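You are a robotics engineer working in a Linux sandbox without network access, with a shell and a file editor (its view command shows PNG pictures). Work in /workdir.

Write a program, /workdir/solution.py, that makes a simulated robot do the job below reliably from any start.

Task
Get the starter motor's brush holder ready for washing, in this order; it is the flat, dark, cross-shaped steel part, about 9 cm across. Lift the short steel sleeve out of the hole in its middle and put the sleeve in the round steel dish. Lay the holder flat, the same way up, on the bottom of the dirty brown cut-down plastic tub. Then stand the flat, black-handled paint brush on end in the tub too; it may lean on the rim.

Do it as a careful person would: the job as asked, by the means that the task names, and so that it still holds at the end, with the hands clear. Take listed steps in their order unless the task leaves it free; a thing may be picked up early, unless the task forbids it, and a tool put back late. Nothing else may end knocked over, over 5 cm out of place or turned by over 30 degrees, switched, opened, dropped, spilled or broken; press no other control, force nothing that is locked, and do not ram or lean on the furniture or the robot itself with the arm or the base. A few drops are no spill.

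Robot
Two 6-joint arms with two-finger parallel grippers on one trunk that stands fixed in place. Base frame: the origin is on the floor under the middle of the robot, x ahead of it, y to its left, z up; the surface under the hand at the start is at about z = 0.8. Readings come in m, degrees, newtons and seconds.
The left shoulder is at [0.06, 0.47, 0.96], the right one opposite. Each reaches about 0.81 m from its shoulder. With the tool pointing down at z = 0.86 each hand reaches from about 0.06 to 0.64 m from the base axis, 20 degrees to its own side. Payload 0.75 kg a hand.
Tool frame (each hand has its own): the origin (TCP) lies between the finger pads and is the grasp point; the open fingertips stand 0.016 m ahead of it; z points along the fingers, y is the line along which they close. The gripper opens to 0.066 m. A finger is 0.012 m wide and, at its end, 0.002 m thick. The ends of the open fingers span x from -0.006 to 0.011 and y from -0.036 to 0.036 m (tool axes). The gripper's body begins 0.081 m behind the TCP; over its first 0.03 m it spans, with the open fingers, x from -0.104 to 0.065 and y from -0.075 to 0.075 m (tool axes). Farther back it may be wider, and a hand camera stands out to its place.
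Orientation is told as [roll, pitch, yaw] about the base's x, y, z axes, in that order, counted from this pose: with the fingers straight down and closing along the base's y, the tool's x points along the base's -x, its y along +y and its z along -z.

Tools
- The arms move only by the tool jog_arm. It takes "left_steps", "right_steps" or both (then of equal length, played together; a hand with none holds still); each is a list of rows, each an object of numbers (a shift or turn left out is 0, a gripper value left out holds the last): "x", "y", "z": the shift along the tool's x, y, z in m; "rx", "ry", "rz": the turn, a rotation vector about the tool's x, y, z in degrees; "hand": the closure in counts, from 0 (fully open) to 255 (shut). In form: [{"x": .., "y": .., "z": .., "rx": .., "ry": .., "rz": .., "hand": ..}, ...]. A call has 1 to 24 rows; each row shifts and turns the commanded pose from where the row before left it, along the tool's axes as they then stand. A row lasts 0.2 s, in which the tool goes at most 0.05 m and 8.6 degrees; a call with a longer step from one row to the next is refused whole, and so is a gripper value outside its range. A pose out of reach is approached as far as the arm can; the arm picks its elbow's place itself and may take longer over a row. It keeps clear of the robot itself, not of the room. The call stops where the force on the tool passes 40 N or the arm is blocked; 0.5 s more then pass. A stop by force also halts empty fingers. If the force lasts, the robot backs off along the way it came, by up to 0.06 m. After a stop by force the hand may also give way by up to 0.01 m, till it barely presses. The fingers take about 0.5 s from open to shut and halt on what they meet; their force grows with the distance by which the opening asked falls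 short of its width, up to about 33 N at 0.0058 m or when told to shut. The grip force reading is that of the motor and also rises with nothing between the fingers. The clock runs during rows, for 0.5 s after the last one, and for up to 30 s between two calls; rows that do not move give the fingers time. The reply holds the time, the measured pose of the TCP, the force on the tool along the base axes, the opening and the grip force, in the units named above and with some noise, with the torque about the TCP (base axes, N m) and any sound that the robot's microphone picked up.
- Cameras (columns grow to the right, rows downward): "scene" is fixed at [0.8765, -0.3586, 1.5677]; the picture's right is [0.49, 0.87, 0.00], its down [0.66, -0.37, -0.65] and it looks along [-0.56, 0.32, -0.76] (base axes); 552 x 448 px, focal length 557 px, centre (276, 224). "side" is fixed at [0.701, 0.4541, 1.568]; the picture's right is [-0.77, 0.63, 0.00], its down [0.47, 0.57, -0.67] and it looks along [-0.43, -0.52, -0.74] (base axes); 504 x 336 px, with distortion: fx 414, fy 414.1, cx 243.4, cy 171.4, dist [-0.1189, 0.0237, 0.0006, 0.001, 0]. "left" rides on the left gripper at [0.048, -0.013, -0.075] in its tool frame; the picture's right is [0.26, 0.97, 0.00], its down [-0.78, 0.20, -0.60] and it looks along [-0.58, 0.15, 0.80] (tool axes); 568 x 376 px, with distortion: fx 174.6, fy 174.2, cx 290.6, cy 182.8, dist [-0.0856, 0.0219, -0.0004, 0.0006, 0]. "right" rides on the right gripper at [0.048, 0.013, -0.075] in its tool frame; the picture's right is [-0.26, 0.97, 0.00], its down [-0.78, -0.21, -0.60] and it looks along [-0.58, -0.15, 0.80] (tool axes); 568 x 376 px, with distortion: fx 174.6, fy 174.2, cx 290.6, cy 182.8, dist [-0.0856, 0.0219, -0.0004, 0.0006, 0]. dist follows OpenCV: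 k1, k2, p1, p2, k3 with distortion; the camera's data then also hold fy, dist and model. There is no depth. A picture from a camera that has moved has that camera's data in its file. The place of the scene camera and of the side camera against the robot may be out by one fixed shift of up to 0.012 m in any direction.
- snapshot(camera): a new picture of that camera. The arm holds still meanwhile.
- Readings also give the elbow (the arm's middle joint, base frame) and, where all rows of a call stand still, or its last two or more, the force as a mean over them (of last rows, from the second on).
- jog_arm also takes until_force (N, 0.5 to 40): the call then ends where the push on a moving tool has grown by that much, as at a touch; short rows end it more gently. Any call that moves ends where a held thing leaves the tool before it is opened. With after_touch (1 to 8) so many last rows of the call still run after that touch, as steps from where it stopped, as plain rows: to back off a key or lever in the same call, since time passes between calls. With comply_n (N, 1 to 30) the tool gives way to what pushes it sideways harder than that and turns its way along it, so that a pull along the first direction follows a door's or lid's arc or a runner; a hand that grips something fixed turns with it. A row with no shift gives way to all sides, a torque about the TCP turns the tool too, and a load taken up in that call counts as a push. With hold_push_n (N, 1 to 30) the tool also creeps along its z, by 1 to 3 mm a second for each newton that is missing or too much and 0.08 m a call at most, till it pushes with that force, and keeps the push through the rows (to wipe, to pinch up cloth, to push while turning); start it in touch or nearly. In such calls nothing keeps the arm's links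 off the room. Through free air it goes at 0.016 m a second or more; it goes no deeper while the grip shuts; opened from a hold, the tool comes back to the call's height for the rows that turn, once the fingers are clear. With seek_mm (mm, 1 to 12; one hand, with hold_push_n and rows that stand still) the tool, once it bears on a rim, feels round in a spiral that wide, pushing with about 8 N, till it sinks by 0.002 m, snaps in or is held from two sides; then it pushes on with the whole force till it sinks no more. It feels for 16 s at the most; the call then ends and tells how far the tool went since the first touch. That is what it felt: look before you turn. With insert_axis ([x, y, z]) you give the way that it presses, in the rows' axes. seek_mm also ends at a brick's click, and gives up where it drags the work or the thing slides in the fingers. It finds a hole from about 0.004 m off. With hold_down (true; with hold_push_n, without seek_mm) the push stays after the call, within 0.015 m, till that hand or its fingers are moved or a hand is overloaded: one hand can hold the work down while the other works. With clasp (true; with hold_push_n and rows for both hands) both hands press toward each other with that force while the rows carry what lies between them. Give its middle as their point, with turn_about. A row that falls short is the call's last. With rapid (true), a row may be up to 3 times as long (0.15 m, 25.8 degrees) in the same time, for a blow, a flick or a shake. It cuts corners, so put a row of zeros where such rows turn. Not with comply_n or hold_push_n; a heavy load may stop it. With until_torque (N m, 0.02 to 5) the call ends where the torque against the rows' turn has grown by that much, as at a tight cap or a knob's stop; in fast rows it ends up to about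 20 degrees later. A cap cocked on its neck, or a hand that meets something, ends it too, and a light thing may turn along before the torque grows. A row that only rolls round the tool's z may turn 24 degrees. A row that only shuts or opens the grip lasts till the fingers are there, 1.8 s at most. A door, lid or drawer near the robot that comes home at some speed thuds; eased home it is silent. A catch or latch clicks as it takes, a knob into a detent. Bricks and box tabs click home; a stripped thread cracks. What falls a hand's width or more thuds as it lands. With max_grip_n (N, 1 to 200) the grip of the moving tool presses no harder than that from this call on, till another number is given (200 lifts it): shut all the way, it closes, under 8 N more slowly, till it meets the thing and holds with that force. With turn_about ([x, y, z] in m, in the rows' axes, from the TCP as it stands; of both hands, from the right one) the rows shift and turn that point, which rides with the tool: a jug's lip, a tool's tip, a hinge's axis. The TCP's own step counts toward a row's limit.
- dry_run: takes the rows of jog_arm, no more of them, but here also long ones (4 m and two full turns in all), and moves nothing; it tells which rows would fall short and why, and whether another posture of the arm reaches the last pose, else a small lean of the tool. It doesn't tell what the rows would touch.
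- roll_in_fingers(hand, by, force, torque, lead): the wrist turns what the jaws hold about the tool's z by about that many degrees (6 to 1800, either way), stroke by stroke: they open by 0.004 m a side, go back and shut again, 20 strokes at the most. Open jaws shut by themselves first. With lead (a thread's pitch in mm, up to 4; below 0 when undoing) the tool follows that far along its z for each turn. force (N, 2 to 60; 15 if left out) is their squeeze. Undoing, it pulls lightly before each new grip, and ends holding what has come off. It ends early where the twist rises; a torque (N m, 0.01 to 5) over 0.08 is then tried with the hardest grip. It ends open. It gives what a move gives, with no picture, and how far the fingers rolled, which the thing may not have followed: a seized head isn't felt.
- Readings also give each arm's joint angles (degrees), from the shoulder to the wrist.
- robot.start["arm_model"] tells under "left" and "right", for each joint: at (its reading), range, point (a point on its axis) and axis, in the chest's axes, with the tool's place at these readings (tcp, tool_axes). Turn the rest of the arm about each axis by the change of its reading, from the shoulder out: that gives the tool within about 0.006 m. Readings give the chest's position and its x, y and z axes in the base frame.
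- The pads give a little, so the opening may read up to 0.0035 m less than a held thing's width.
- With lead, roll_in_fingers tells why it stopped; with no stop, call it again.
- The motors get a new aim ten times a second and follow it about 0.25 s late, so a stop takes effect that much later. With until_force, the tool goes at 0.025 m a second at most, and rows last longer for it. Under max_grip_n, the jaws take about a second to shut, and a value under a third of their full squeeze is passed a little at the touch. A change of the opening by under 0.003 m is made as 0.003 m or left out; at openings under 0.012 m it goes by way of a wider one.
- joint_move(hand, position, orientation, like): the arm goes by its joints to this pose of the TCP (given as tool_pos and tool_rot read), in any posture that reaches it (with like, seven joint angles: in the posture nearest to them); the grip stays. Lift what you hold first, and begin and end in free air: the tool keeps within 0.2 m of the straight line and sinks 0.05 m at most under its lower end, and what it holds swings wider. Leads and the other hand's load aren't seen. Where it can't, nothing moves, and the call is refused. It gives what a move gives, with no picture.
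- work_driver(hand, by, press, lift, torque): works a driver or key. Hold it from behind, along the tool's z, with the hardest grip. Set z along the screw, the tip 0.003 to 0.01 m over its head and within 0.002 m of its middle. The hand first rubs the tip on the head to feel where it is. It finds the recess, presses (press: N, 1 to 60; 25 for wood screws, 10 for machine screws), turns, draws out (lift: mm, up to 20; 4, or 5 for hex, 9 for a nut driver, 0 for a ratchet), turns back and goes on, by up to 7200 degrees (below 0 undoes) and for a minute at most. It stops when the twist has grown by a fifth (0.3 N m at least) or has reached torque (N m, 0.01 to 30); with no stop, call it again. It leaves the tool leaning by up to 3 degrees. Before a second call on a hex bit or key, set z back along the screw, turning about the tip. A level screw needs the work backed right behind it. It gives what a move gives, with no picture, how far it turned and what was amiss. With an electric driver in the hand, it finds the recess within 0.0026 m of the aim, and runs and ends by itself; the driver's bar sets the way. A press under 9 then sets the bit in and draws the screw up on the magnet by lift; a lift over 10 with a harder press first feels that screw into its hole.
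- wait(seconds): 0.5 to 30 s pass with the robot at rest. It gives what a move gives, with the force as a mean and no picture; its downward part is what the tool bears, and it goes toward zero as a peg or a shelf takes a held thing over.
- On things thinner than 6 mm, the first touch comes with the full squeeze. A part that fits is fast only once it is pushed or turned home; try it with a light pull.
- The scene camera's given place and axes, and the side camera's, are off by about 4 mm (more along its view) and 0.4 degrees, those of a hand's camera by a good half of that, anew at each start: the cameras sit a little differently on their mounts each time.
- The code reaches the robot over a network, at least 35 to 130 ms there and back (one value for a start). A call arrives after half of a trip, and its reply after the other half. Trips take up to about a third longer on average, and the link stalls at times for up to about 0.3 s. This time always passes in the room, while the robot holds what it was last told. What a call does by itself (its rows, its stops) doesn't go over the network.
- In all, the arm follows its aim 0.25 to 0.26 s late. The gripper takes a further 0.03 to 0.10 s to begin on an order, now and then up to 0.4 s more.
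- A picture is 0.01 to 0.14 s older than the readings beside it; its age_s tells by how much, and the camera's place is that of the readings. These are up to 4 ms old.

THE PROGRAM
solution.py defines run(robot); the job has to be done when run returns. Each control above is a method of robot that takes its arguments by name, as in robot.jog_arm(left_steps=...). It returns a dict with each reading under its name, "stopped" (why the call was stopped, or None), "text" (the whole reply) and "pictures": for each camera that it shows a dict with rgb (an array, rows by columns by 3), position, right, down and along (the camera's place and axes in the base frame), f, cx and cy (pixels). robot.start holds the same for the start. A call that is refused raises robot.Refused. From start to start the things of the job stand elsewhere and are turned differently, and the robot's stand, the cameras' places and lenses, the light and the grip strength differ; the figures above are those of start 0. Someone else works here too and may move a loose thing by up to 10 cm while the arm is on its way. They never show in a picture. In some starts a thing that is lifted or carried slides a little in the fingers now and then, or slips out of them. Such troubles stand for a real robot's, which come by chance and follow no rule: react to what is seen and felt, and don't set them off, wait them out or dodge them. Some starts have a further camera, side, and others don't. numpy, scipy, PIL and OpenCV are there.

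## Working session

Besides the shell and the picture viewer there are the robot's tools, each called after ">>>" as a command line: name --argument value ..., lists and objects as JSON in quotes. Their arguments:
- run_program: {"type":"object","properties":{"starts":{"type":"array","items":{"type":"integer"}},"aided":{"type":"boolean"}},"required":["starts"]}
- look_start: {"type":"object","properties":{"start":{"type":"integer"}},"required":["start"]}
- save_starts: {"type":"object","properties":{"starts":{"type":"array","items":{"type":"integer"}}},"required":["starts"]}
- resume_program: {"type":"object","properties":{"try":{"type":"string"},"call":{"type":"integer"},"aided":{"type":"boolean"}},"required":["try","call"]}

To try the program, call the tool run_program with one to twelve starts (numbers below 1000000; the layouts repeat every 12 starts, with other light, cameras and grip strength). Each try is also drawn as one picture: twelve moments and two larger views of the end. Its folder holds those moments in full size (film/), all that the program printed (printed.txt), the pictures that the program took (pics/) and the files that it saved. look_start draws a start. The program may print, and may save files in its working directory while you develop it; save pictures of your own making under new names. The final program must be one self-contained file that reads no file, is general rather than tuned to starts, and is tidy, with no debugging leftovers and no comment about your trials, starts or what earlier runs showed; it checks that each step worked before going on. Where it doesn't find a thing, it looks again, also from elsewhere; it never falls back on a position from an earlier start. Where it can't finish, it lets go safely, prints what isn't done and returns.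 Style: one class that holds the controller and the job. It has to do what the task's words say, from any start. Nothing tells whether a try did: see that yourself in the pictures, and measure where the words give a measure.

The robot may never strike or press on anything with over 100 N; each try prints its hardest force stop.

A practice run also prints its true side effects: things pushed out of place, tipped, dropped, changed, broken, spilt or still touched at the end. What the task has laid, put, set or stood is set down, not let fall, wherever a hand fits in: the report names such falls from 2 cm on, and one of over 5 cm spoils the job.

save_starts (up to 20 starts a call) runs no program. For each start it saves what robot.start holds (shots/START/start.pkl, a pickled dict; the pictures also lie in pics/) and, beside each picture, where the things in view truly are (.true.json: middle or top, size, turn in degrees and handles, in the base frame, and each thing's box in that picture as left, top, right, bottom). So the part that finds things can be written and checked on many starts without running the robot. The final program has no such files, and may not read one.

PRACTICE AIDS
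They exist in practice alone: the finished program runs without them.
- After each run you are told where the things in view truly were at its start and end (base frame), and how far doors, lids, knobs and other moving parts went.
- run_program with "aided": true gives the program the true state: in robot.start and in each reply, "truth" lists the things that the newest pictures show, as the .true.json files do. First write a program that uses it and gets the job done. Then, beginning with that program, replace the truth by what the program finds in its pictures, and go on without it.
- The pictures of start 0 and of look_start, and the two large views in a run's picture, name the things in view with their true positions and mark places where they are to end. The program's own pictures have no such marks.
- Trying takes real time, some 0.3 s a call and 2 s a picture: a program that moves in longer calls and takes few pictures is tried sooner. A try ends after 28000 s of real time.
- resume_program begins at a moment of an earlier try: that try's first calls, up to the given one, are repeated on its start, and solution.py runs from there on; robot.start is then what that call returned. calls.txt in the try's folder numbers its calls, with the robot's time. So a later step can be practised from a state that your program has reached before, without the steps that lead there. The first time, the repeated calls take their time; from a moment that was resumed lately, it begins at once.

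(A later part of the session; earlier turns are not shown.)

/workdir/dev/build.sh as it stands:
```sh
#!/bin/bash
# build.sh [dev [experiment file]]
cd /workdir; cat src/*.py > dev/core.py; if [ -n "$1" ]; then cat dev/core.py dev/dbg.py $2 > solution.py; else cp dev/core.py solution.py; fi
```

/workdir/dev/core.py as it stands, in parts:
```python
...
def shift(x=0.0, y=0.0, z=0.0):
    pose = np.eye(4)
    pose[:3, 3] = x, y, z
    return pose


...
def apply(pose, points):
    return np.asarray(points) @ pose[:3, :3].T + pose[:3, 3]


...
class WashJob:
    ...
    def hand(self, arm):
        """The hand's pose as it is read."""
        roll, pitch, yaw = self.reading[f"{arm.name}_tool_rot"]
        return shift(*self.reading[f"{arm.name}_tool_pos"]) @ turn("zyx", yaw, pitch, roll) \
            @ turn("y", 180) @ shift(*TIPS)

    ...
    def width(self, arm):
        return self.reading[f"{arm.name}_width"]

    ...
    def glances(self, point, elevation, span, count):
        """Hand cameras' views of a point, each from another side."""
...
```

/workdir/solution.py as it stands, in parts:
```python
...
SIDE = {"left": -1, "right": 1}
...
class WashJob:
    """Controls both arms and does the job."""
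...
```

>>> resume_program --try "067_start197" --call 35 --aided true

```text
start 197: the program crashed; ended at 68 s after 0 calls; force stops 0; side effects: none; picture: runs/069_start197/film.png
truly, at the start (base frame, m): keeper sleeve middle [0.36, -0.1, 0.809], turned -90.0 degrees; dish top [0.352, 0.123, 0.814], turned -78.0 degrees; brush holder middle [0.36, -0.1, 0.806], turned -90.0 degrees; wash tub top [0.5, -0.08, 0.804], turned -90.0 degrees; paint brush middle [0.441, -0.352, 0.806], turned 62.0 degrees; cut-down tub middle [0.5, -0.08, 0.837], turned -90.0 degrees; steel parts dish middle [0.352, 0.123, 0.821], turned -78.0 degrees; scrap of emery cloth middle [0.612, -0.265, 0.806], its own corners [[0.596, -0.222, 0.805], [0.592, -0.307, 0.807], [0.629, -0.308, 0.806], [0.632, -0.224, 0.807]], 94% lying open; carbon brush middle [0.628, -0.358, 0.811], turned -80.0 degrees; carbon brush middle [0.64, -0.322, 0.811], turned 10.0 degrees; starter armature middle [0.691, -0.16, 0.834], turned -131.0 degrees; solenoid plunger middle [0.672, -0.255, 0.813], turned -80.0 degrees
truly, at the end (base frame, m): keeper sleeve middle [0.351, 0.122, 0.823], turned -79.0 degrees; dish top [0.352, 0.123, 0.814], turned -78.0 degrees; brush holder middle [0.364, -0.102, 0.806], turned -90.0 degrees; wash tub top [0.5, -0.08, 0.804], turned -90.0 degrees; paint brush middle [0.441, -0.352, 0.806], turned 62.0 degrees; cut-down tub middle [0.5, -0.08, 0.837], turned -90.0 degrees; steel parts dish middle [0.352, 0.123, 0.821], turned -78.0 degrees; taped carton middle [0.655, -0.037, 0.818], turned -89.0 degrees; scrap of emery cloth middle [0.612, -0.265, 0.806], its own corners [[0.596, -0.222, 0.805], [0.592, -0.307, 0.807], [0.629, -0.308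, 0.806], [0.632, -0.224, 0.807]], 94% lying open; starter armature middle [0.691, -0.16, 0.834], turned -131.0 degrees; centre plate middle [0.707, -0.141, 0.839], turned to 0.0 degrees (shut 0.0, open 360.0); shift fork middle [0.717, -0.138, 0.868], turned to -0.0 degrees (shut 0.0, open 22.0); solenoid plunger middle [0.672, -0.255, 0.813], turned -80.0 degrees; carbon brush middle [0.64, -0.322, 0.811], turned 10.0 degrees; drive pinion middle [0.727, -0.117, 0.834], slid to -0.0 (shut 0.0, open 0.015); carbon brush middle [0.628, -0.358, 0.811], turned -80.0 degrees
truly, parts that move: centre plate turns from 0 (shut) to 360 (open) degrees: 0 at the start, 0 to 0 on the way, 0 at the end; shift fork turns from 0 (shut) to 22 (open) degrees: -0 at the start, -0 to -0 on the way, -0 at the end; drive pinion slides from 0 (shut) to 15 (open) mm: -0 at the start, -0 to -0 on the way, -0 at the end
Traceback (most recent call last):
  File "solution.py", line 1217, in run
    s=WashJob(robot);arm=s.arms['right']
  File "solution.py", line 170, in __init__
    self.arms = {name: self.make_arm(name) for name in SIDE}
                       ~~~~~~~~~~~~~^^^^^^
  File "solution.py", line 199, in make_arm
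    arm.given_mount = np.linalg.inv(self.hand(arm)) @ self.camera_pose(start["pictures"][name])
                                                                       ~~~~~~~~~~~~~~~~~^^^^^^
KeyError: 'left'
```

```bash
cd /workdir && python3 - <<'E'
s=open('solution.py').read()
s=s.replace("    s=WashJob(robot);arm=s.arms['right']","    robot.start['pictures']={c:robot.snapshot(camera=c)['pictures'][c] for c in SIDE}\n    s=WashJob(robot);arm=s.arms['right']")
open('solution.py','w').write(s)
E
```

```text
(no output)
```

>>> resume_program --try "067_start197" --call 35 --aided true

```text
start 197: the program ran to its end; ended at 94 s after 32 calls; force stops 0; side effects: none; picture: runs/070_start197/film.png
truly, at the start (base frame, m): keeper sleeve middle [0.36, -0.1, 0.809], turned -90.0 degrees; dish top [0.352, 0.123, 0.814], turned -78.0 degrees; brush holder middle [0.36, -0.1, 0.806], turned -90.0 degrees; wash tub top [0.5, -0.08, 0.804], turned -90.0 degrees; paint brush middle [0.441, -0.352, 0.806], turned 62.0 degrees; cut-down tub middle [0.5, -0.08, 0.837], turned -90.0 degrees; steel parts dish middle [0.352, 0.123, 0.821], turned -78.0 degrees; scrap of emery cloth middle [0.612, -0.265, 0.806], its own corners [[0.596, -0.222, 0.805], [0.592, -0.307, 0.807], [0.629, -0.308, 0.806], [0.632, -0.224, 0.807]], 94% lying open; carbon brush middle [0.628, -0.358, 0.811], turned -80.0 degrees; carbon brush middle [0.64, -0.322, 0.811], turned 10.0 degrees; starter armature middle [0.691, -0.16, 0.834], turned -131.0 degrees; solenoid plunger middle [0.672, -0.255, 0.813], turned -80.0 degrees
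truly, at the end (base frame, m): keeper sleeve middle [0.351, 0.122, 0.823], turned -79.0 degrees; dish top [0.352, 0.123, 0.814], turned -78.0 degrees; brush holder middle [0.364, -0.102, 0.806], turned -90.0 degrees; wash tub top [0.5, -0.08, 0.804], turned -90.0 degrees; paint brush middle [0.441, -0.352, 0.806], turned 62.0 degrees; cut-down tub middle [0.5, -0.08, 0.837], turned -90.0 degrees; taped carton middle [0.655, -0.037, 0.818], turned -89.0 degrees; starter armature middle [0.691, -0.16, 0.834], turned -131.0 degrees; shift fork middle [0.717, -0.138, 0.868], turned to -0.0 degrees (shut 0.0, open 22.0); centre plate middle [0.707, -0.141, 0.839], turned to 0.0 degrees (shut 0.0, open 360.0); scrap of emery cloth middle [0.612, -0.265, 0.806], its own corners [[0.596, -0.222, 0.805], [0.592, -0.307, 0.807], [0.629, -0.308, 0.806], [0.632, -0.224, 0.807]], 94% lying open; drive pinion middle [0.727, -0.117, 0.834], slid to -0.0 (shut 0.0, open 0.015); solenoid plunger middle [0.672, -0.255, 0.813], turned -80.0 degrees; steel parts dish middle [0.352, 0.123, 0.821], turned -78.0 degrees; rubber ring middle [0.722, -0.233, 0.806], turned -90.0 degrees; carbon brush middle [0.64, -0.322, 0.811], turned 10.0 degrees
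truly, parts that move: centre plate turns from 0 (shut) to 360 (open) degrees: 0 at the start, 0 to 0 on the way, 0 at the end; shift fork turns from 0 (shut) to 22 (open) degrees: -0 at the start, -0 to -0 on the way, -0 at the end; drive pinion slides from 0 (shut) to 15 (open) mm: -0 at the start, -0 to -0 on the way, -0 at the end
still 70.3 [ 0.381 -0.096  0.876] [([0.5, -0.08, 0.837], 0)]
still 72.4 [ 0.381 -0.095  0.876] [([0.5, -0.08, 0.837], 0)]
still 74.5 [ 0.381 -0.095  0.877] [([0.5, -0.08, 0.837], 0)]
up 77.0 [ 0.382 -0.094  0.956] [([0.5, -0.08, 0.837], 0)]
over 78.4 [ 0.405 -0.092  0.971] [([0.5, -0.08, 0.837], 0)]
over 79.8 [ 0.429 -0.09   0.983] [([0.5, -0.08, 0.837], 0)]
over 81.3 [ 0.454 -0.089  0.991] [([0.5, -0.08, 0.837], 0)]
over 82.7 [ 0.479 -0.09   1.   ] [([0.5, -0.08, 0.837], 0)]
over 84.1 [ 0.503 -0.091  1.009] [([0.5, -0.08, 0.837], 0)]
down 85.4 [ 0.502 -0.09   0.997] [([0.5, -0.08, 0.837], 0)]
down 86.8 [ 0.502 -0.088  0.991] [([0.5, -0.08, 0.837], 0)]
down 88.0 [ 0.501 -0.086  0.983] [([0.5, -0.08, 0.837], 0)]
still 90.2 [ 0.501 -0.087  0.983] [([0.5, -0.08, 0.837], 0)]
still 92.3 [ 0.501 -0.087  0.982] [([0.5, -0.08, 0.837], 0)]
still 94.4 [ 0.501 -0.087  0.982] [([0.5, -0.08, 0.837], 0)]
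```

```bash
cd /workdir && cat dev/core.py > solution.py && cat >> solution.py <<'E'
class Slow(WashJob):
    def call(s,control,**k):
        if 'right_steps' not in k: return super().call(control,**k)
        rows=k.pop('right_steps')
        for i in range(0,len(rows),2):
            s.reading=control(right_steps=rows[i:i+2],**k);s.tell(f'row {i}')
        return s.reading
    def tell(s,tag):
        arm=s.arms['right'];r=s.robot.snapshot(camera='scene');h=s.hand(arm)
        print(tag,round(s.reading['time'],1),np.round(h[:3,3],3),'low %.3f'%apply(h,arm.points)[:,2].min(),s.width(arm),[(t['centre'],t['tilt']) for t in r['truth'] if t['name'] in('cut-down tub',)])
def run(robot):
    robot.start['pictures']={c:robot.snapshot(camera=c)['pictures'][c] for c in SIDE}
    s=Slow(robot);s.arms['left'].parked=True;s.tell('start')
    s.places={'tub':shift(.497,-.08,.8),'dish':shift(.352,.123,.8)}
    next(s.glances(np.array([.497,-.08,.84]),72,.17,1))
    for k in range(3):
        s.reading=robot.wait(seconds=1);s.tell('still')
E
```

```text
(no output)
```

>>> resume_program --try "067_start197" --call 35 --aided true

```text
start 197: the program ran to its end; ended at 77 s after 18 calls; force stops 0; side effects: none; picture: runs/071_start197/film.png
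truly, at the start (base frame, m): keeper sleeve middle [0.36, -0.1, 0.809], turned -90.0 degrees; dish top [0.352, 0.123, 0.814], turned -78.0 degrees; brush holder middle [0.36, -0.1, 0.806], turned -90.0 degrees; wash tub top [0.5, -0.08, 0.804], turned -90.0 degrees; paint brush middle [0.441, -0.352, 0.806], turned 62.0 degrees; cut-down tub middle [0.5, -0.08, 0.837], turned -90.0 degrees; steel parts dish middle [0.352, 0.123, 0.821], turned -78.0 degrees; scrap of emery cloth middle [0.612, -0.265, 0.806], its own corners [[0.596, -0.222, 0.805], [0.592, -0.307, 0.807], [0.629, -0.308, 0.806], [0.632, -0.224, 0.807]], 94% lying open; carbon brush middle [0.628, -0.358, 0.811], turned -80.0 degrees; carbon brush middle [0.64, -0.322, 0.811], turned 10.0 degrees; starter armature middle [0.691, -0.16, 0.834], turned -131.0 degrees; solenoid plunger middle [0.672, -0.255, 0.813], turned -80.0 degrees
truly, at the end (base frame, m): keeper sleeve middle [0.351, 0.122, 0.823], turned -79.0 degrees; dish top [0.352, 0.123, 0.814], turned -78.0 degrees; brush holder middle [0.364, -0.102, 0.806], turned -90.0 degrees; wash tub top [0.476, -0.029, 0.804], turned -90.0 degrees; paint brush middle [0.441, -0.352, 0.806], turned 62.0 degrees; cut-down tub middle [0.476, -0.029, 0.837], turned -90.0 degrees; taped carton middle [0.655, -0.037, 0.818], turned -89.0 degrees; starter armature middle [0.691, -0.16, 0.834], turned -131.0 degrees; scrap of emery cloth middle [0.612, -0.265, 0.806], its own corners [[0.596, -0.222, 0.805], [0.592, -0.307, 0.807], [0.629, -0.308, 0.806], [0.632, -0.224, 0.807]], 94% lying open; shift fork middle [0.717, -0.138, 0.868], turned to -0.0 degrees (shut 0.0, open 22.0); centre plate middle [0.707, -0.141, 0.839], turned to 0.0 degrees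 (shut 0.0, open 360.0); steel parts dish middle [0.352, 0.123, 0.821], turned -78.0 degrees; drive pinion middle [0.727, -0.117, 0.834], slid to -0.0 (shut 0.0, open 0.015); solenoid plunger middle [0.672, -0.255, 0.813], turned -80.0 degrees; carbon brush middle [0.64, -0.322, 0.811], turned 10.0 degrees; rubber ring middle [0.722, -0.233, 0.806], turned -90.0 degrees
truly, parts that move: centre plate turns from 0 (shut) to 360 (open) degrees: 0 at the start, 0 to 0 on the way, 0 at the end; shift fork turns from 0 (shut) to 22 (open) degrees: -0 at the start, -0 to -0 on the way, -0 at the end; drive pinion slides from 0 (shut) to 15 (open) mm: -0 at the start, -0 to -0 on the way, -0 at the end
start 68.1 [ 0.38  -0.097  0.874] low 0.871 0.0 [([0.5, -0.08, 0.837], 0)]
row 0 69.3 [ 0.381 -0.095  0.877] low 0.875 0.066 [([0.5, -0.08, 0.837], 0)]
row 2 70.3 [ 0.427 -0.085  0.919] low 0.913 0.066 [([0.476, -0.029, 0.837], 0)]
row 4 71.3 [ 0.474 -0.087  0.923] low 0.915 0.066 [([0.476, -0.029, 0.837], 0)]
row 6 72.2 [ 0.475 -0.087  0.923] low 0.916 0.066 [([0.476, -0.029, 0.837], 0)]
still 73.9 [ 0.475 -0.087  0.923] low 0.916 0.066 [([0.476, -0.029, 0.837], 0)]
still 75.5 [ 0.476 -0.086  0.923] low 0.916 0.066 [([0.476, -0.029, 0.837], 0)]
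still 77.1 [ 0.476 -0.086  0.923] low 0.916 0.066 [([0.476, -0.029, 0.837], 0)]
```

```bash
cd /workdir && cp /tmp/sol_v067.py solution.py; for f in $(grep -l "held thing left" runs/0[3-6]*/log.txt); do echo "== $f"; awk '/held thing left/ && /^ *[0-9]+ /{arm=$3; n=7; print substr($0,1,100); next} n>0 && /straight|swing/ && $3==arm{print substr($0,1,92); n--}' $f | head -8; done 2>/dev/null | head -48
```

```text
== runs/032_start140/log.txt
 38 straight r t71 at [411.  99. 860.] err [-0.2 -1.8  3.2] [-0.6  0.1 -0.2] q [ 50.  62.  30.  26. 
 39 swing    r t74 at [586. -88. 899.] err [-2.3 -0.4 -4.2] [ 0.9 -0.1  0. ] q [ 29.  45.  5
 41 swing    r t77 at [578. -71. 903.] err [-1.1 -0.3 -4.2] [ 0.8 -0.2  0. ] q [ 36.  49.  4
 43 swing    r t80 at [377.  32. 954.] err [-1.   2.   2.7] [-0.1  0.4  0.2] q [54. 30. 68. 
 46 swing    r t89 at [395.  74. 895.] err [ 1.7 -0.8 -0.3] [-0.3  0.2 -0.1] q [  66.   50. 
 48 straight r t92 at [402.  74. 844.] err [-1.5  0.3 -3.1] [ 0.4 -0.3  0.5] q [  65.   54. 
 50 straight r t94 at [427.  80. 819.] err [-2.   0.8 -1.9] [-0.1 -0.  -0.3] q [  63.   61. 
 52 straight r t97 at [435.  82. 804.] err [0.8 1.4 4.2] [ 0.3  0.3 -0.4] q [  63.   65.   3
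== runs/035_start140/log.txt
138 straight r t303 at [655. -35. 948.] err [  2.8   1.2 -35.8] [0.3 1.2 0.3] q [  44.   58.   30.  
139 swing    r t307 at [445.   9. 991.] err [-1.6 -2.3  8.2] [-0.5  0.8  1.1] q [  70.   50.
141 swing    r t314 at [ 499. -146. 1004.] err [-0.2  2.2  2.7] [ 0.2 -0.4 -0.7] q [ 35.  10
143 swing    r t321 at [ 280. -401. 1032.] err [-0.3 -0.7  1.8] [-0.6 -0.5  0.2] q [ 17. -24
148 swing    r t339 at [ 581.  -29. 1015.] err [-2.4 -0.5  6.9] [0.3 0.7 0.6] q [  51.   44.
150 straight r t342 at [607. -28. 948.] err [-3.7  7.3  5.5] [ 0.6  0.6 -0.3] q [  49.   50.
152 straight r t345 at [617. -37. 905.] err [-1.8  2.9  2.3] [0.5 0.3 0.9] q [  48.   52.   
154 straight r t348 at [634. -40. 890.] err [1.  1.5 3.4] [ 0.   0.7 -0.4] q [  46.   57.   
== runs/040_start125/log.txt
 35 swing    r t69 at [485. -76. 901.] err [-25.3  -0.5  -4.6] [-1.3 -0.5  3.4] q [  48.   32.   75.
 36 swing    r t70 at [496. -92. 909.] err [-1.   0.6  3.1] [ 0.2  0.5 -0.1] q [  41.   28. 
 38 swing    r t74 at [486. -69. 910.] err [-2.3  0.8  3.9] [ 0.1 -0.2 -0.1] q [ 52.  43.  5
 41 swing    r t81 at [494. -78. 911.] err [-0.8  0.8  3.7] [-0.5  0.2  0.1] q [ 42.  38.  5
 43 swing    r t83 at [411. -72. 954.] err [-0.4 -0.   2.2] [-0.2  0.6  0.2] q [ 50.  25.  7
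 45 swing    r t87 at [ 280. -399. 1031.] err [-0.2  1.   1.3] [-1.  -0.3  0.1] q [ 17. -24.
 50 swing    r t92 at [ 415. -364.  947.] err [-3.4  1.4 -0.3] [-0.1  0.5 -0.2] q [  1.  -0.
 52 swing    r t94 at [ 423. -306.  955.] err [-1.5  0.6  1.2] [-0.8  0.1  0.2] q [24.  9. 9
== runs/045_start110/log.txt
 61 straight r t135 at [354. -78. 900.] err [-0.8 -5.7 -4.6] [-0.9 -0.2 -0.3] q [  65.   18.  102.  
 62 swing    r t138 at [488. -91. 905.] err [-2.7  4.   1. ] [ 0.2 -0.8 -0.7] q [  44.   37.
 64 swing    r t144 at [499. -96. 905.] err [-1.6  2.6  0.2] [-0.6  0.5 -0.8] q [35. 46. 46.
 66 swing    r t147 at [492. -86. 906.] err [1.6 3.8 1.3] [-0.6  1.2  0.2] q [41. 37. 63.  1
 68 swing    r t150 at [355. -49. 951.] err [0.6 2.1 1.7] [-0.6  1.   0.3] q [ 57.  21.  80.
 70 swing    r t153 at [ 348. -121.  890.] err [0.  3.1 0.3] [-0.3  0.2 -0.7] q [ 35.  20. 1
 72 straight r t155 at [ 340. -119.  843.] err [1.1 2.4 2.8] [-0.2  0.4 -0.7] q [ 37.  23. 1
 74 straight r t158 at [ 337. -120.  820.] err [-1.5  0.2  1.1] [ 0.   0.3 -0.2] q [ 37.  27
== runs/045_start118/log.txt
 34 straight r t71 at [378. -64. 826.] err [ 2.7 -0.  -1.8] [-0.   0.6  0.1] q [ 63.  33.  91. -38. 
 35 straight r t72 at [378. -64. 847.] err [-0.4  0.3 -0.1] [-0.1  0.1  0.1] q [ 64.  31.  9
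 37 swing    r t79 at [ 278. -399. 1028.] err [-1.8  1.1 -2.3] [-1.   0.3 -0.3] q [ 17. -24.
 43 swing    r t88 at [398. -50. 897.] err [-1.1  2.   1.9] [ 0.6 -0.1 -0.2] q [  60.   30. 
 45 straight r t90 at [397. -49. 845.] err [-2.7  3.9  2.2] [ 0.8 -0.   0.1] q [  60.   34. 
 47 straight r t92 at [426. -57. 816.] err [-1.5  2.5  0.8] [ 0.   0.2 -0.3] q [  56.   39. 
 49 straight r t95 at [434. -55. 799.] err [-0.8  2.7  3.2] [0.7 0.1 0.1] q [  55.   42.   7
 52 straight r t102 at [432. -57. 825.] err [-0.7  0.  -1.6] [-0.1 -0.4 -0.3] q [  55.   39.
== runs/050_start110/log.txt
 33 straight r t61 at [ 389. -103.  882.] err [ 0.1 -0.3  0. ] [-0.2  0.1  0. ] q [  58.   22.   96.
 34 swing    r t63 at [502. -91. 903.] err [-2.5  1.  -1.3] [ 0.5 -0.1 -0.3] q [  40.   38. 
```

```bash
cd /workdir && dev/build.sh && cmp solution.py /tmp/sol_v067.py && echo "plain v067"
```

```text
plain v067
```

>>> run_program --starts '[208,209,210,211,212,213,214,215,216,217,218,219]'

```text
start 208: the program ran to its end; ended at 194 s after 112 calls; force stops 0; side effects: none; picture: runs/072_start208/film.png
truly, at the start (base frame, m): keeper sleeve middle [0.41, 0.0, 0.809], turned -90.0 degrees; dish top [0.383, 0.245, 0.814], turned 50.0 degrees; brush holder middle [0.41, 0.0, 0.806], turned -90.0 degrees; wash tub top [0.55, 0.02, 0.804], turned -90.0 degrees; paint brush middle [0.496, -0.145, 0.806], turned -24.0 degrees; cut-down tub middle [0.55, 0.02, 0.837], turned -90.0 degrees; steel parts dish middle [0.383, 0.245, 0.821], turned 50.0 degrees
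truly, at the end (base frame, m): keeper sleeve middle [0.384, 0.242, 0.823], turned -56.0 degrees; dish top [0.383, 0.245, 0.814], turned 50.0 degrees; brush holder middle [0.566, 0.012, 0.81], turned -123.0 degrees; wash tub top [0.553, 0.015, 0.804], turned -90.0 degrees; paint brush middle [0.506, -0.002, 0.901], turned 19.0 degrees; cut-down tub middle [0.553, 0.015, 0.837], turned -90.0 degrees; steel parts dish middle [0.383, 0.245, 0.821], turned 50.0 degrees
truly, parts that move: centre plate turns from 0 (shut) to 360 (open) degrees: 0 at the start, 0 to 0 on the way, 0 at the end; shift fork turns from 0 (shut) to 22 (open) degrees: -0 at the start, -0 to -0 on the way, -0 at the end; drive pinion slides from 0 (shut) to 15 (open) mm: -0 at the start, -0 to -0 on the way, -0 at the end; spring coil slides from 0 (shut) to 5 (open) mm: 0 at the start, 0 to 0 on the way, 0 at the end
Setback: the left arm was stopped: stopped in row 9 (left hand): the held thing left the tool; the commanded pose is now the measured one.
Setback: the holder slipped out of the fingers.
Setback: the holder is not where it was.

start 209: the program ran to its end; ended at 219 s after 113 calls; force stops 0; side effects: none; picture: runs/072_start209/film.png
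truly, at the start (base frame, m): keeper sleeve middle [0.36, -0.1, 0.809], turned -90.0 degrees; dish top [0.352, 0.123, 0.814], turned -78.0 degrees; brush holder middle [0.36, -0.1, 0.806], turned -90.0 degrees; paint brush middle [0.441, -0.352, 0.806], turned 62.0 degrees; cut-down tub middle [0.5, -0.08, 0.837], turned -90.0 degrees; steel parts dish middle [0.352, 0.123, 0.821], turned -78.0 degrees
truly, at the end (base frame, m): keeper sleeve middle [0.351, 0.121, 0.823], turned -79.0 degrees; dish top [0.352, 0.123, 0.814], turned -78.0 degrees; brush holder middle [0.518, -0.08, 0.81], turned -54.0 degrees; paint brush middle [0.452, -0.07, 0.899], turned -11.0 degrees; cut-down tub middle [0.503, -0.079, 0.837], turned -88.0 degrees; steel parts dish middle [0.352, 0.123, 0.821], turned -78.0 degrees; tester switch middle [0.618, 0.432, 0.824], turned to -17.9 degrees (shut -18.0, open 18.0); carbon brush middle [0.628, -0.358, 0.811], turned -80.0 degrees; scrap of emery cloth middle [0.612, -0.265, 0.806], its own corners [[0.596, -0.222, 0.805], [0.592, -0.307, 0.807], [0.629, -0.308, 0.806], [0.632, -0.224, 0.807]], 94% lying open; carbon brush middle [0.64, -0.322, 0.811], turned 10.0 degrees
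truly, parts that move: centre plate turns from 0 (shut) to 360 (open) degrees: 0 at the start, 0 to 0 on the way, 0 at the end; shift fork turns from 0 (shut) to 22 (open) degrees: -0 at the start, -0 to -0 on the way, -0 at the end; drive pinion slides from 0 (shut) to 15 (open) mm: -0 at the start, -0 to -0 on the way, -0 at the end; tester switch turns from -18 (shut) to 18 (open) degrees: -17.9 at the start, -17.9 to -17.9 on the way, -17.9 at the end; spring coil slides from 0 (shut) to 5 (open) mm: 0 at the start, 0 to 0 on the way, 0 at the end; spray trigger turns from 0 (shut) to 16 (open) degrees: -0 at the start, -0 to -0 on the way, -0 at the end
Setback: the right arm was stopped: stopped in row 6 (right hand): the held thing left the tool; the commanded pose is now the measured one.
Setback: the holder slipped out of the fingers.
Setback: the holder has been moved.

start 210: the program ran to its end; ended at 225 s after 118 calls; force stops 0; side effects: none; picture: runs/072_start210/film.png
truly, at the start (base frame, m): keeper sleeve middle [0.36, -0.05, 0.809], turned -90.0 degrees; dish top [0.34, 0.155, 0.814], turned 54.0 degrees; brush holder middle [0.36, -0.05, 0.806], turned -90.0 degrees; wash tub top [0.5, -0.03, 0.804], turned -90.0 degrees; paint brush middle [0.36, -0.272, 0.806], turned 32.0 degrees; cut-down tub middle [0.5, -0.03, 0.837], turned -90.0 degrees; steel parts dish middle [0.34, 0.155, 0.821], turned 54.0 degrees; scrap of emery cloth middle [0.612, -0.215, 0.806], its own corners [[0.596, -0.172, 0.805], [0.592, -0.257, 0.807], [0.629, -0.258, 0.806], [0.632, -0.174, 0.807]], 94% lying open; starter armature middle [0.691, -0.11, 0.834], turned -131.0 degrees; carbon brush middle [0.64, -0.272, 0.811], turned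 10.0 degrees; carbon brush middle [0.628, -0.308, 0.811], turned -80.0 degrees; solenoid plunger middle [0.672, -0.205, 0.813], turned -80.0 degrees; taped carton middle [0.655, 0.013, 0.818], turned -89.0 degrees; shift fork middle [0.717, -0.089, 0.868], turned to -0.0 degrees (shut 0.0, open 22.0)
truly, at the end (base frame, m): keeper sleeve middle [0.338, 0.154, 0.823], turned -81.0 degrees; dish top [0.34, 0.155, 0.814], turned 54.0 degrees; brush holder middle [0.503, -0.009, 0.81], turned -122.0 degrees; wash tub top [0.5, -0.021, 0.804], turned -96.0 degrees; paint brush middle [0.498, -0.071, 0.901], turned 87.0 degrees; cut-down tub middle [0.5, -0.021, 0.837], turned -96.0 degrees; steel parts dish middle [0.34, 0.155, 0.821], turned 54.0 degrees; tester switch middle [0.618, 0.482, 0.824], turned to -17.9 degrees (shut -18.0, open 18.0); spring coil middle [0.62, -0.343, 0.809], slid to 0.0 (shut 0.0, open 0.005); spring coil middle [0.622, -0.338, 0.809], slid to 0.0 (shut 0.0, open 0.005); carbon brush middle [0.628, -0.308, 0.811], turned -80.0 degrees; scrap of emery cloth middle [0.612, -0.215, 0.806], its own corners [[0.596, -0.172, 0.805], [0.592, -0.257, 0.807], [0.629, -0.258, 0.806], [0.632, -0.174, 0.807]], 94% lying open
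truly, parts that move: shift fork turns from 0 (shut) to 22 (open) degrees: -0 at the start, -0 to -0 on the way, -0 at the end; centre plate turns from 0 (shut) to 360 (open) degrees: 0 at the start, 0 to 0 on the way, 0 at the end; drive pinion slides from 0 (shut) to 15 (open) mm: -0 at the start, -0 to -0 on the way, -0 at the end; spring coil slides from 0 (shut) to 5 (open) mm: 0 at the start, 0 to 0 on the way, 0 at the end; spray trigger turns from 0 (shut) to 16 (open) degrees: -0 at the start, -0 to -0 on the way, -0 at the end; tester switch turns from -18 (shut) to 18 (open) degrees: -17.9 at the start, -17.9 to -17.9 on the way, -17.9 at the end
Setback: the holder is not where it was.
Setback: the brush has to be taken in another grasp.

start 211: the program ran to its end; ended at 149 s after 82 calls; force stops 0; side effects: none; picture: runs/072_start211/film.png
truly, at the start (base frame, m): keeper sleeve middle [0.36, -0.1, 0.809], turned -90.0 degrees; dish top [0.393, 0.114, 0.814], turned 24.0 degrees; brush holder middle [0.36, -0.1, 0.806], turned -90.0 degrees; wash tub top [0.5, -0.08, 0.804], turned -90.0 degrees; paint brush middle [0.372, -0.276, 0.806], turned -81.0 degrees; cut-down tub middle [0.5, -0.08, 0.837], turned -90.0 degrees; steel parts dish middle [0.393, 0.114, 0.821], turned 24.0 degrees; scrap of emery cloth middle [0.612, -0.265, 0.806], its own corners [[0.596, -0.222, 0.805], [0.592, -0.307, 0.807], [0.629, -0.308, 0.806], [0.632, -0.224, 0.807]], 94% lying open; carbon brush middle [0.64, -0.322, 0.811], turned 10.0 degrees; carbon brush middle [0.628, -0.358, 0.811], turned -80.0 degrees; starter armature middle [0.691, -0.16, 0.834], turned -131.0 degrees; solenoid plunger middle [0.672, -0.255, 0.813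], turned -80.0 degrees; shift fork middle [0.717, -0.138, 0.868], turned to -0.0 degrees (shut 0.0, open 22.0); centre plate middle [0.707, -0.141, 0.839], turned to 0.0 degrees (shut 0.0, open 360.0); taped carton middle [0.655, -0.037, 0.818], turned -89.0 degrees; rubber ring middle [0.722, -0.233, 0.806], turned -90.0 degrees
truly, at the end (base frame, m): keeper sleeve middle [0.396, 0.114, 0.823], turned -73.0 degrees; dish top [0.393, 0.114, 0.814], turned 24.0 degrees; brush holder middle [0.512, -0.067, 0.81], turned -71.0 degrees; wash tub top [0.503, -0.077, 0.804], turned -89.0 degrees; paint brush middle [0.482, -0.124, 0.9], turned 67.0 degrees; cut-down tub middle [0.503, -0.077, 0.837], turned -89.0 degrees; steel parts dish middle [0.393, 0.114, 0.821], turned 24.0 degrees; tester switch middle [0.618, 0.432, 0.824], turned to -17.9 degrees (shut -18.0, open 18.0); carbon brush middle [0.628, -0.358, 0.811], turned -80.0 degrees; scrap of emery cloth middle [0.612, -0.265, 0.806], its own corners [[0.596, -0.222, 0.805], [0.592, -0.307, 0.807], [0.629, -0.308, 0.806], [0.632, -0.224, 0.807]], 94% lying open; carbon brush middle [0.64, -0.322, 0.811], turned 10.0 degrees
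truly, parts that move: shift fork turns from 0 (shut) to 22 (open) degrees: -0 at the start, -0 to -0 on the way, -0 at the end; centre plate turns from 0 (shut) to 360 (open) degrees: 0 at the start, 0 to 0 on the way, 0 at the end; drive pinion slides from 0 (shut) to 15 (open) mm: -0 at the start, -0 to -0 on the way, -0 at the end; tester switch turns from -18 (shut) to 18 (open) degrees: -17.9 at the start, -17.9 to -17.9 on the way, -17.9 at the end; spring coil slides from 0 (shut) to 5 (open) mm: 0 at the start, 0 to 0 on the way, 0 at the end

start 212: the program ran to its end; ended at 206 s after 106 calls; force stops 0; side effects: none; picture: runs/072_start212/film.png
truly, at the start (base frame, m): keeper sleeve middle [0.46, 0.0, 0.809], turned -90.0 degrees; dish top [0.525, 0.21, 0.814], turned -122.0 degrees; brush holder middle [0.46, 0.0, 0.806], turned -90.0 degrees; wash tub top [0.584, -0.056, 0.804], turned -9.0 degrees; paint brush middle [0.469, -0.268, 0.806], turned -174.0 degrees; cut-down tub middle [0.584, -0.056, 0.837], turned -9.0 degrees; steel parts dish middle [0.525, 0.21, 0.821], turned -122.0 degrees
truly, at the end (base frame, m): keeper sleeve middle [0.526, 0.209, 0.823], turned -55.0 degrees; dish top [0.525, 0.21, 0.814], turned -122.0 degrees; brush holder middle [0.602, -0.037, 0.81], turned -129.0 degrees; wash tub top [0.593, -0.046, 0.804], turned -5.0 degrees; paint brush middle [0.544, -0.053, 0.901], turned 9.0 degrees; cut-down tub middle [0.593, -0.046, 0.837], turned -5.0 degrees; steel parts dish middle [0.525, 0.21, 0.821], turned -122.0 degrees
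truly, parts that move: centre plate turns from 0 (shut) to 360 (open) degrees: 0 at the start, 0 to 0 on the way, 0 at the end; shift fork turns from 0 (shut) to 22 (open) degrees: -0 at the start, -0 to -0 on the way, -0 at the end; drive pinion slides from 0 (shut) to 15 (open) mm: -0 at the start, -0 to -0 on the way, -0 at the end; spring coil slides from 0 (shut) to 5 (open) mm: 0 at the start, 0 to 0 on the way, 0 at the end
Setback: the holder has been moved.
Setback: the holder has to be taken in another grasp.

start 213: the program ran to its end; ended at 153 s after 82 calls; force stops 0; side effects: none; picture: runs/072_start213/film.png
truly, at the start (base frame, m): keeper sleeve middle [0.41, -0.05, 0.809], turned -90.0 degrees; dish top [0.517, 0.22, 0.814], turned -38.0 degrees; brush holder middle [0.41, -0.05, 0.806], turned -90.0 degrees; wash tub top [0.55, -0.03, 0.804], turned -90.0 degrees; paint brush middle [0.432, -0.306, 0.806], turned -42.0 degrees; cut-down tub middle [0.55, -0.03, 0.837], turned -90.0 degrees; steel parts dish middle [0.517, 0.22, 0.821], turned -38.0 degrees; scrap of emery cloth middle [0.662, -0.215, 0.806], its own corners [[0.646, -0.172, 0.805], [0.642, -0.257, 0.807], [0.679, -0.258, 0.806], [0.682, -0.174, 0.807]], 94% lying open
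truly, at the end (base frame, m): keeper sleeve middle [0.517, 0.219, 0.823], turned -61.0 degrees; dish top [0.517, 0.22, 0.814], turned -38.0 degrees; brush holder middle [0.556, -0.016, 0.81], turned -61.0 degrees; wash tub top [0.55, -0.028, 0.804], turned -93.0 degrees; paint brush middle [0.537, -0.077, 0.9], turned 76.0 degrees; cut-down tub middle [0.55, -0.028, 0.837], turned -93.0 degrees; steel parts dish middle [0.517, 0.22, 0.821], turned -38.0 degrees
truly, parts that move: centre plate turns from 0 (shut) to 360 (open) degrees: 0 at the start, 0 to 0 on the way, 0 at the end; shift fork turns from 0 (shut) to 22 (open) degrees: -0 at the start, -0 to -0 on the way, -0 at the end; drive pinion slides from 0 (shut) to 15 (open) mm: -0 at the start, -0 to -0 on the way, -0 at the end; spring coil slides from 0 (shut) to 5 (open) mm: 0 at the start, 0 to 0 on the way, 0 at the end; spray trigger turns from 0 (shut) to 16 (open) degrees: -0 at the start, -0 to -0 on the way, -0 at the end

start 214: the program ran to its end; ended at 188 s after 101 calls; force stops 0; side effects: none; picture: runs/072_start214/film.png
truly, at the start (base frame, m): keeper sleeve middle [0.41, -0.05, 0.809], turned -90.0 degrees; dish top [0.448, 0.187, 0.814], turned 129.0 degrees; brush holder middle [0.41, -0.05, 0.806], turned -90.0 degrees; wash tub top [0.518, -0.106, 0.804], turned 1.0 degrees; paint brush middle [0.418, -0.274, 0.806], turned 32.0 degrees; cut-down tub middle [0.518, -0.106, 0.837], turned 1.0 degrees; steel parts dish middle [0.448, 0.187, 0.821], turned 129.0 degrees; scrap of emery cloth middle [0.662, -0.215, 0.806], its own corners [[0.646, -0.172, 0.805], [0.642, -0.257, 0.807], [0.679, -0.258, 0.806], [0.682, -0.174, 0.807]], 94%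 lying open
truly, at the end (base frame, m): keeper sleeve middle [0.446, 0.185, 0.823], turned -61.0 degrees; dish top [0.448, 0.187, 0.814], turned 129.0 degrees; brush holder middle [0.535, -0.085, 0.81], turned -79.0 degrees; wash tub top [0.523, -0.093, 0.804], turned 0.0 degrees; paint brush middle [0.497, -0.137, 0.9], turned 65.0 degrees; cut-down tub middle [0.523, -0.093, 0.837], turned 0.0 degrees; steel parts dish middle [0.448, 0.187, 0.821], turned 129.0 degrees
truly, parts that move: centre plate turns from 0 (shut) to 360 (open) degrees: 0 at the start, 0 to 0 on the way, 0 at the end; shift fork turns from 0 (shut) to 22 (open) degrees: -0 at the start, -0 to -0 on the way, -0 at the end; drive pinion slides from 0 (shut) to 15 (open) mm: -0 at the start, -0 to -0 on the way, -0 at the end; tester switch turns from -18 (shut) to 18 (open) degrees: -17.9 at the start, -17.9 to -17.9 on the way, -17.9 at the end; spring coil slides from 0 (shut) to 5 (open) mm: 0 at the start, 0 to 0 on the way, 0 at the end
Setback: the brush has to be taken in another grasp.

start 215: the program ran to its end; ended at 153 s after 80 calls; force stops 0; side effects: none; picture: runs/072_start215/film.png
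truly, at the start (base frame, m): keeper sleeve middle [0.41, 0.0, 0.809], turned -90.0 degrees; dish top [0.345, 0.269, 0.814], turned 178.0 degrees; brush holder middle [0.41, 0.0, 0.806], turned -90.0 degrees; wash tub top [0.55, 0.02, 0.804], turned -90.0 degrees; paint brush middle [0.386, -0.168, 0.806], turned -55.0 degrees; cut-down tub middle [0.55, 0.02, 0.837], turned -90.0 degrees; steel parts dish middle [0.345, 0.269, 0.821], turned 178.0 degrees; taped carton middle [0.705, 0.063, 0.818], turned -89.0 degrees
truly, at the end (base frame, m): keeper sleeve middle [0.346, 0.266, 0.823], turned -80.0 degrees; dish top [0.345, 0.269, 0.814], turned 178.0 degrees; brush holder middle [0.565, 0.012, 0.81], turned -122.0 degrees; wash tub top [0.553, 0.017, 0.804], turned -87.0 degrees; paint brush middle [0.508, -0.003, 0.901], turned 22.0 degrees; cut-down tub middle [0.553, 0.017, 0.837], turned -87.0 degrees; steel parts dish middle [0.345, 0.269, 0.821], turned 178.0 degrees
truly, parts that move: centre plate turns from 0 (shut) to 360 (open) degrees: 0 at the start, 0 to 0 on the way, 0 at the end; shift fork turns from 0 (shut) to 22 (open) degrees: -0 at the start, -0 to -0 on the way, -0 at the end; drive pinion slides from 0 (shut) to 15 (open) mm: -0 at the start, -0 to -0 on the way, -0 at the end; spring coil slides from 0 (shut) to 5 (open) mm: 0 at the start, 0 to 0 on the way, 0 at the end

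start 216: the program ran to its end; ended at 152 s after 86 calls; force stops 0; side effects: none; picture: runs/072_start216/film.png
truly, at the start (base frame, m): keeper sleeve middle [0.41, -0.05, 0.809], turned -90.0 degrees; dish top [0.421, 0.183, 0.814], turned -64.0 degrees; brush holder middle [0.41, -0.05, 0.806], turned -90.0 degrees; wash tub top [0.55, -0.03, 0.804], turned -90.0 degrees; paint brush middle [0.438, -0.294, 0.806], turned -6.0 degrees; cut-down tub middle [0.55, -0.03, 0.837], turned -90.0 degrees; steel parts dish middle [0.421, 0.183, 0.821], turned -64.0 degrees; scrap of emery cloth middle [0.662, -0.215, 0.806], its own corners [[0.646, -0.172, 0.805], [0.642, -0.257, 0.807], [0.679, -0.258, 0.806], [0.682, -0.174, 0.807]], 94% lying open
truly, at the end (base frame, m): keeper sleeve middle [0.423, 0.182, 0.823], turned -80.0 degrees; dish top [0.421, 0.183, 0.814], turned -64.0 degrees; brush holder middle [0.561, -0.018, 0.81], turned -66.0 degrees; wash tub top [0.551, -0.028, 0.804], turned -89.0 degrees; paint brush middle [0.534, -0.076, 0.9], turned 69.0 degrees; cut-down tub middle [0.551, -0.028, 0.837], turned -89.0 degrees; steel parts dish middle [0.421, 0.183, 0.821], turned -64.0 degrees
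truly, parts that move: centre plate turns from 0 (shut) to 360 (open) degrees: 0 at the start, 0 to 0 on the way, 0 at the end; shift fork turns from 0 (shut) to 22 (open) degrees: -0 at the start, -0 to -0 on the way, -0 at the end; drive pinion slides from 0 (shut) to 15 (open) mm: -0 at the start, -0 to -0 on the way, -0 at the end; tester switch turns from -18 (shut) to 18 (open) degrees: -17.9 at the start, -17.9 to -17.9 on the way, -17.9 at the end; spring coil slides from 0 (shut) to 5 (open) mm: 0 at the start, 0 to 0 on the way, 0 at the end
Setback: the holder has been moved.

start 217: the program ran to its end; ended at 162 s after 83 calls; force stops 0; side effects: none; picture: runs/072_start217/film.png
truly, at the start (base frame, m): keeper sleeve middle [0.41, -0.1, 0.809], turned -90.0 degrees; dish top [0.46, 0.146, 0.814], turned -27.0 degrees; brush holder middle [0.41, -0.1, 0.806], turned -90.0 degrees; wash tub top [0.532, -0.088, 0.804], turned -91.0 degrees; paint brush middle [0.525, -0.329, 0.806], turned 136.0 degrees; cut-down tub middle [0.532, -0.088, 0.837], turned -91.0 degrees; steel parts dish middle [0.46, 0.146, 0.821], turned -27.0 degrees; scrap of emery cloth middle [0.662, -0.265, 0.806], its own corners [[0.646, -0.222, 0.805], [0.642, -0.307, 0.807], [0.679, -0.308, 0.806], [0.682, -0.224, 0.807]], 94% lying open; carbon brush middle [0.678, -0.358, 0.811], turned -80.0 degrees; carbon brush middle [0.69, -0.322, 0.811], turned 10.0 degrees; solenoid plunger middle [0.721, -0.255, 0.813], turned -80.0 degrees; starter armature middle [0.741, -0.16, 0.834], turned -131.0 degrees; shift fork middle [0.767, -0.139, 0.868], turned to -0.0 degrees (shut 0.0, open 22.0)
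truly, at the end (base frame, m): keeper sleeve middle [0.458, 0.146, 0.823], turned -81.0 degrees; dish top [0.46, 0.146, 0.814], turned -27.0 degrees; brush holder middle [0.537, -0.076, 0.81], turned -70.0 degrees; wash tub top [0.528, -0.089, 0.804], turned -89.0 degrees; paint brush middle [0.508, -0.137, 0.899], turned 71.0 degrees; cut-down tub middle [0.528, -0.089, 0.837], turned -89.0 degrees; steel parts dish middle [0.46, 0.146, 0.821], turned -27.0 degrees; tester switch middle [0.668, 0.432, 0.824], turned to -17.9 degrees (shut -18.0, open 18.0)
truly, parts that move: shift fork turns from 0 (shut) to 22 (open) degrees: -0 at the start, -0 to -0 on the way, -0 at the end; centre plate turns from 0 (shut) to 360 (open) degrees: 0 at the start, 0 to 0 on the way, 0 at the end; drive pinion slides from 0 (shut) to 15 (open) mm: -0 at the start, -0 to -0 on the way, -0 at the end; tester switch turns from -18 (shut) to 18 (open) degrees: -17.9 at the start, -17.9 to -17.9 on the way, -17.9 at the end; spring coil slides from 0 (shut) to 5 (open) mm: 0 at the start, 0 to 0 on the way, 0 at the end

start 218: the program ran to its end; ended at 146 s after 80 calls; force stops 0; side effects: none; picture: runs/072_start218/film.png
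truly, at the start (base frame, m): keeper sleeve middle [0.36, -0.1, 0.809], turned -90.0 degrees; dish top [0.332, 0.104, 0.814], turned -26.0 degrees; brush holder middle [0.36, -0.1, 0.806], turned -90.0 degrees; wash tub top [0.5, -0.08, 0.804], turned -90.0 degrees; paint brush middle [0.349, -0.359, 0.806], turned 153.0 degrees; cut-down tub middle [0.5, -0.08, 0.837], turned -90.0 degrees; steel parts dish middle [0.332, 0.104, 0.821], turned -26.0 degrees; taped carton middle [0.655, -0.037, 0.818], turned -89.0 degrees
truly, at the end (base frame, m): keeper sleeve middle [0.335, 0.11, 0.823], turned -31.0 degrees; dish top [0.332, 0.104, 0.814], turned -26.0 degrees; brush holder middle [0.517, -0.076, 0.81], turned -55.0 degrees; wash tub top [0.504, -0.081, 0.804], turned -79.0 degrees; paint brush middle [0.454, -0.075, 0.901], turned -10.0 degrees; cut-down tub middle [0.504, -0.081, 0.837], turned -79.0 degrees; steel parts dish middle [0.332, 0.104, 0.821], turned -26.0 degrees; tester switch middle [0.618, 0.432, 0.824], turned to -17.9 degrees (shut -18.0, open 18.0); carbon brush middle [0.628, -0.358, 0.811], turned -80.0 degrees; scrap of emery cloth middle [0.612, -0.265, 0.806], its own corners [[0.596, -0.222, 0.805], [0.592, -0.307, 0.807], [0.629, -0.308, 0.806], [0.632, -0.224, 0.807]], 94% lying open; carbon brush middle [0.64, -0.322, 0.811], turned 10.0 degrees
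truly, parts that move: tester switch turns from -18 (shut) to 18 (open) degrees: -17.9 at the start, -17.9 to -17.9 on the way, -17.9 at the end; centre plate turns from 0 (shut) to 360 (open) degrees: 0 at the start, 0 to 0 on the way, 0 at the end; shift fork turns from 0 (shut) to 22 (open) degrees: -0 at the start, -0 to -0 on the way, -0 at the end; drive pinion slides from 0 (shut) to 15 (open) mm: -0 at the start, -0 to -0 on the way, -0 at the end; spring coil slides from 0 (shut) to 5 (open) mm: 0 at the start, 0 to 0 on the way, 0 at the end; spray trigger turns from 0 (shut) to 16 (open) degrees: -0 at the start, -0 to -0 on the way, -0 at the end

start 219: the program ran to its end; ended at 197 s after 104 calls; force stops 0; side effects: none; picture: runs/072_start219/film.png
truly, at the start (base frame, m): keeper sleeve middle [0.36, -0.05, 0.809], turned -90.0 degrees; dish top [0.436, 0.213, 0.814], turned 16.0 degrees; brush holder middle [0.36, -0.05, 0.806], turned -90.0 degrees; wash tub top [0.5, -0.03, 0.804], turned -90.0 degrees; paint brush middle [0.313, -0.278, 0.806], turned -156.0 degrees; cut-down tub middle [0.5, -0.03, 0.837], turned -90.0 degrees; steel parts dish middle [0.436, 0.213, 0.821], turned 16.0 degrees; scrap of emery cloth middle [0.612, -0.215, 0.806], its own corners [[0.596, -0.172, 0.805], [0.592, -0.257, 0.807], [0.629, -0.258, 0.806], [0.632, -0.174, 0.807]], 94% lying open; carbon brush middle [0.64, -0.272, 0.811], turned 10.0 degrees; carbon brush middle [0.628, -0.308, 0.811], turned -80.0 degrees; starter armature middle [0.691, -0.11, 0.834], turned -131.0 degrees; solenoid plunger middle [0.672, -0.205, 0.813], turned -80.0 degrees; taped carton middle [0.655, 0.013, 0.818], turned -89.0 degrees
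truly, at the end (base frame, m): keeper sleeve middle [0.438, 0.209, 0.823], turned -57.0 degrees; dish top [0.436, 0.213, 0.814], turned 16.0 degrees; brush holder middle [0.512, -0.018, 0.81], turned -70.0 degrees; wash tub top [0.502, -0.028, 0.804], turned -92.0 degrees; paint brush middle [0.484, -0.075, 0.9], turned 67.0 degrees; cut-down tub middle [0.502, -0.028, 0.837], turned -92.0 degrees; steel parts dish middle [0.436, 0.213, 0.821], turned 16.0 degrees; carbon brush middle [0.628, -0.308, 0.811], turned -80.0 degrees; scrap of emery cloth middle [0.612, -0.215, 0.806], its own corners [[0.596, -0.172, 0.805], [0.592, -0.257, 0.807], [0.629, -0.258, 0.806], [0.632, -0.174, 0.807]], 94% lying open; carbon brush middle [0.64, -0.272, 0.811], turned 10.0 degrees
truly, parts that move: centre plate turns from 0 (shut) to 360 (open) degrees: 0 at the start, 0 to 0 on the way, 0 at the end; shift fork turns from 0 (shut) to 22 (open) degrees: -0 at the start, -0 to -0 on the way, -0 at the end; drive pinion slides from 0 (shut) to 15 (open) mm: -0 at the start, -0 to -0 on the way, -0 at the end; spring coil slides from 0 (shut) to 5 (open) mm: 0 at the start, 0 to 0 on the way, 0 at the end; spray trigger turns from 0 (shut) to 16 (open) degrees: -0 at the start, -0 to -0 on the way, -0 at the end; tester switch turns from -18 (shut) to 18 (open) degrees: -17.9 at the start, -17.9 to -17.9 on the way, -17.9 at the end
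Setback: the right arm was stopped: stopped in row 9 (right hand): the held thing left the tool; the commanded pose is now the measured one.
Setback: the holder slipped out of the fingers.
```

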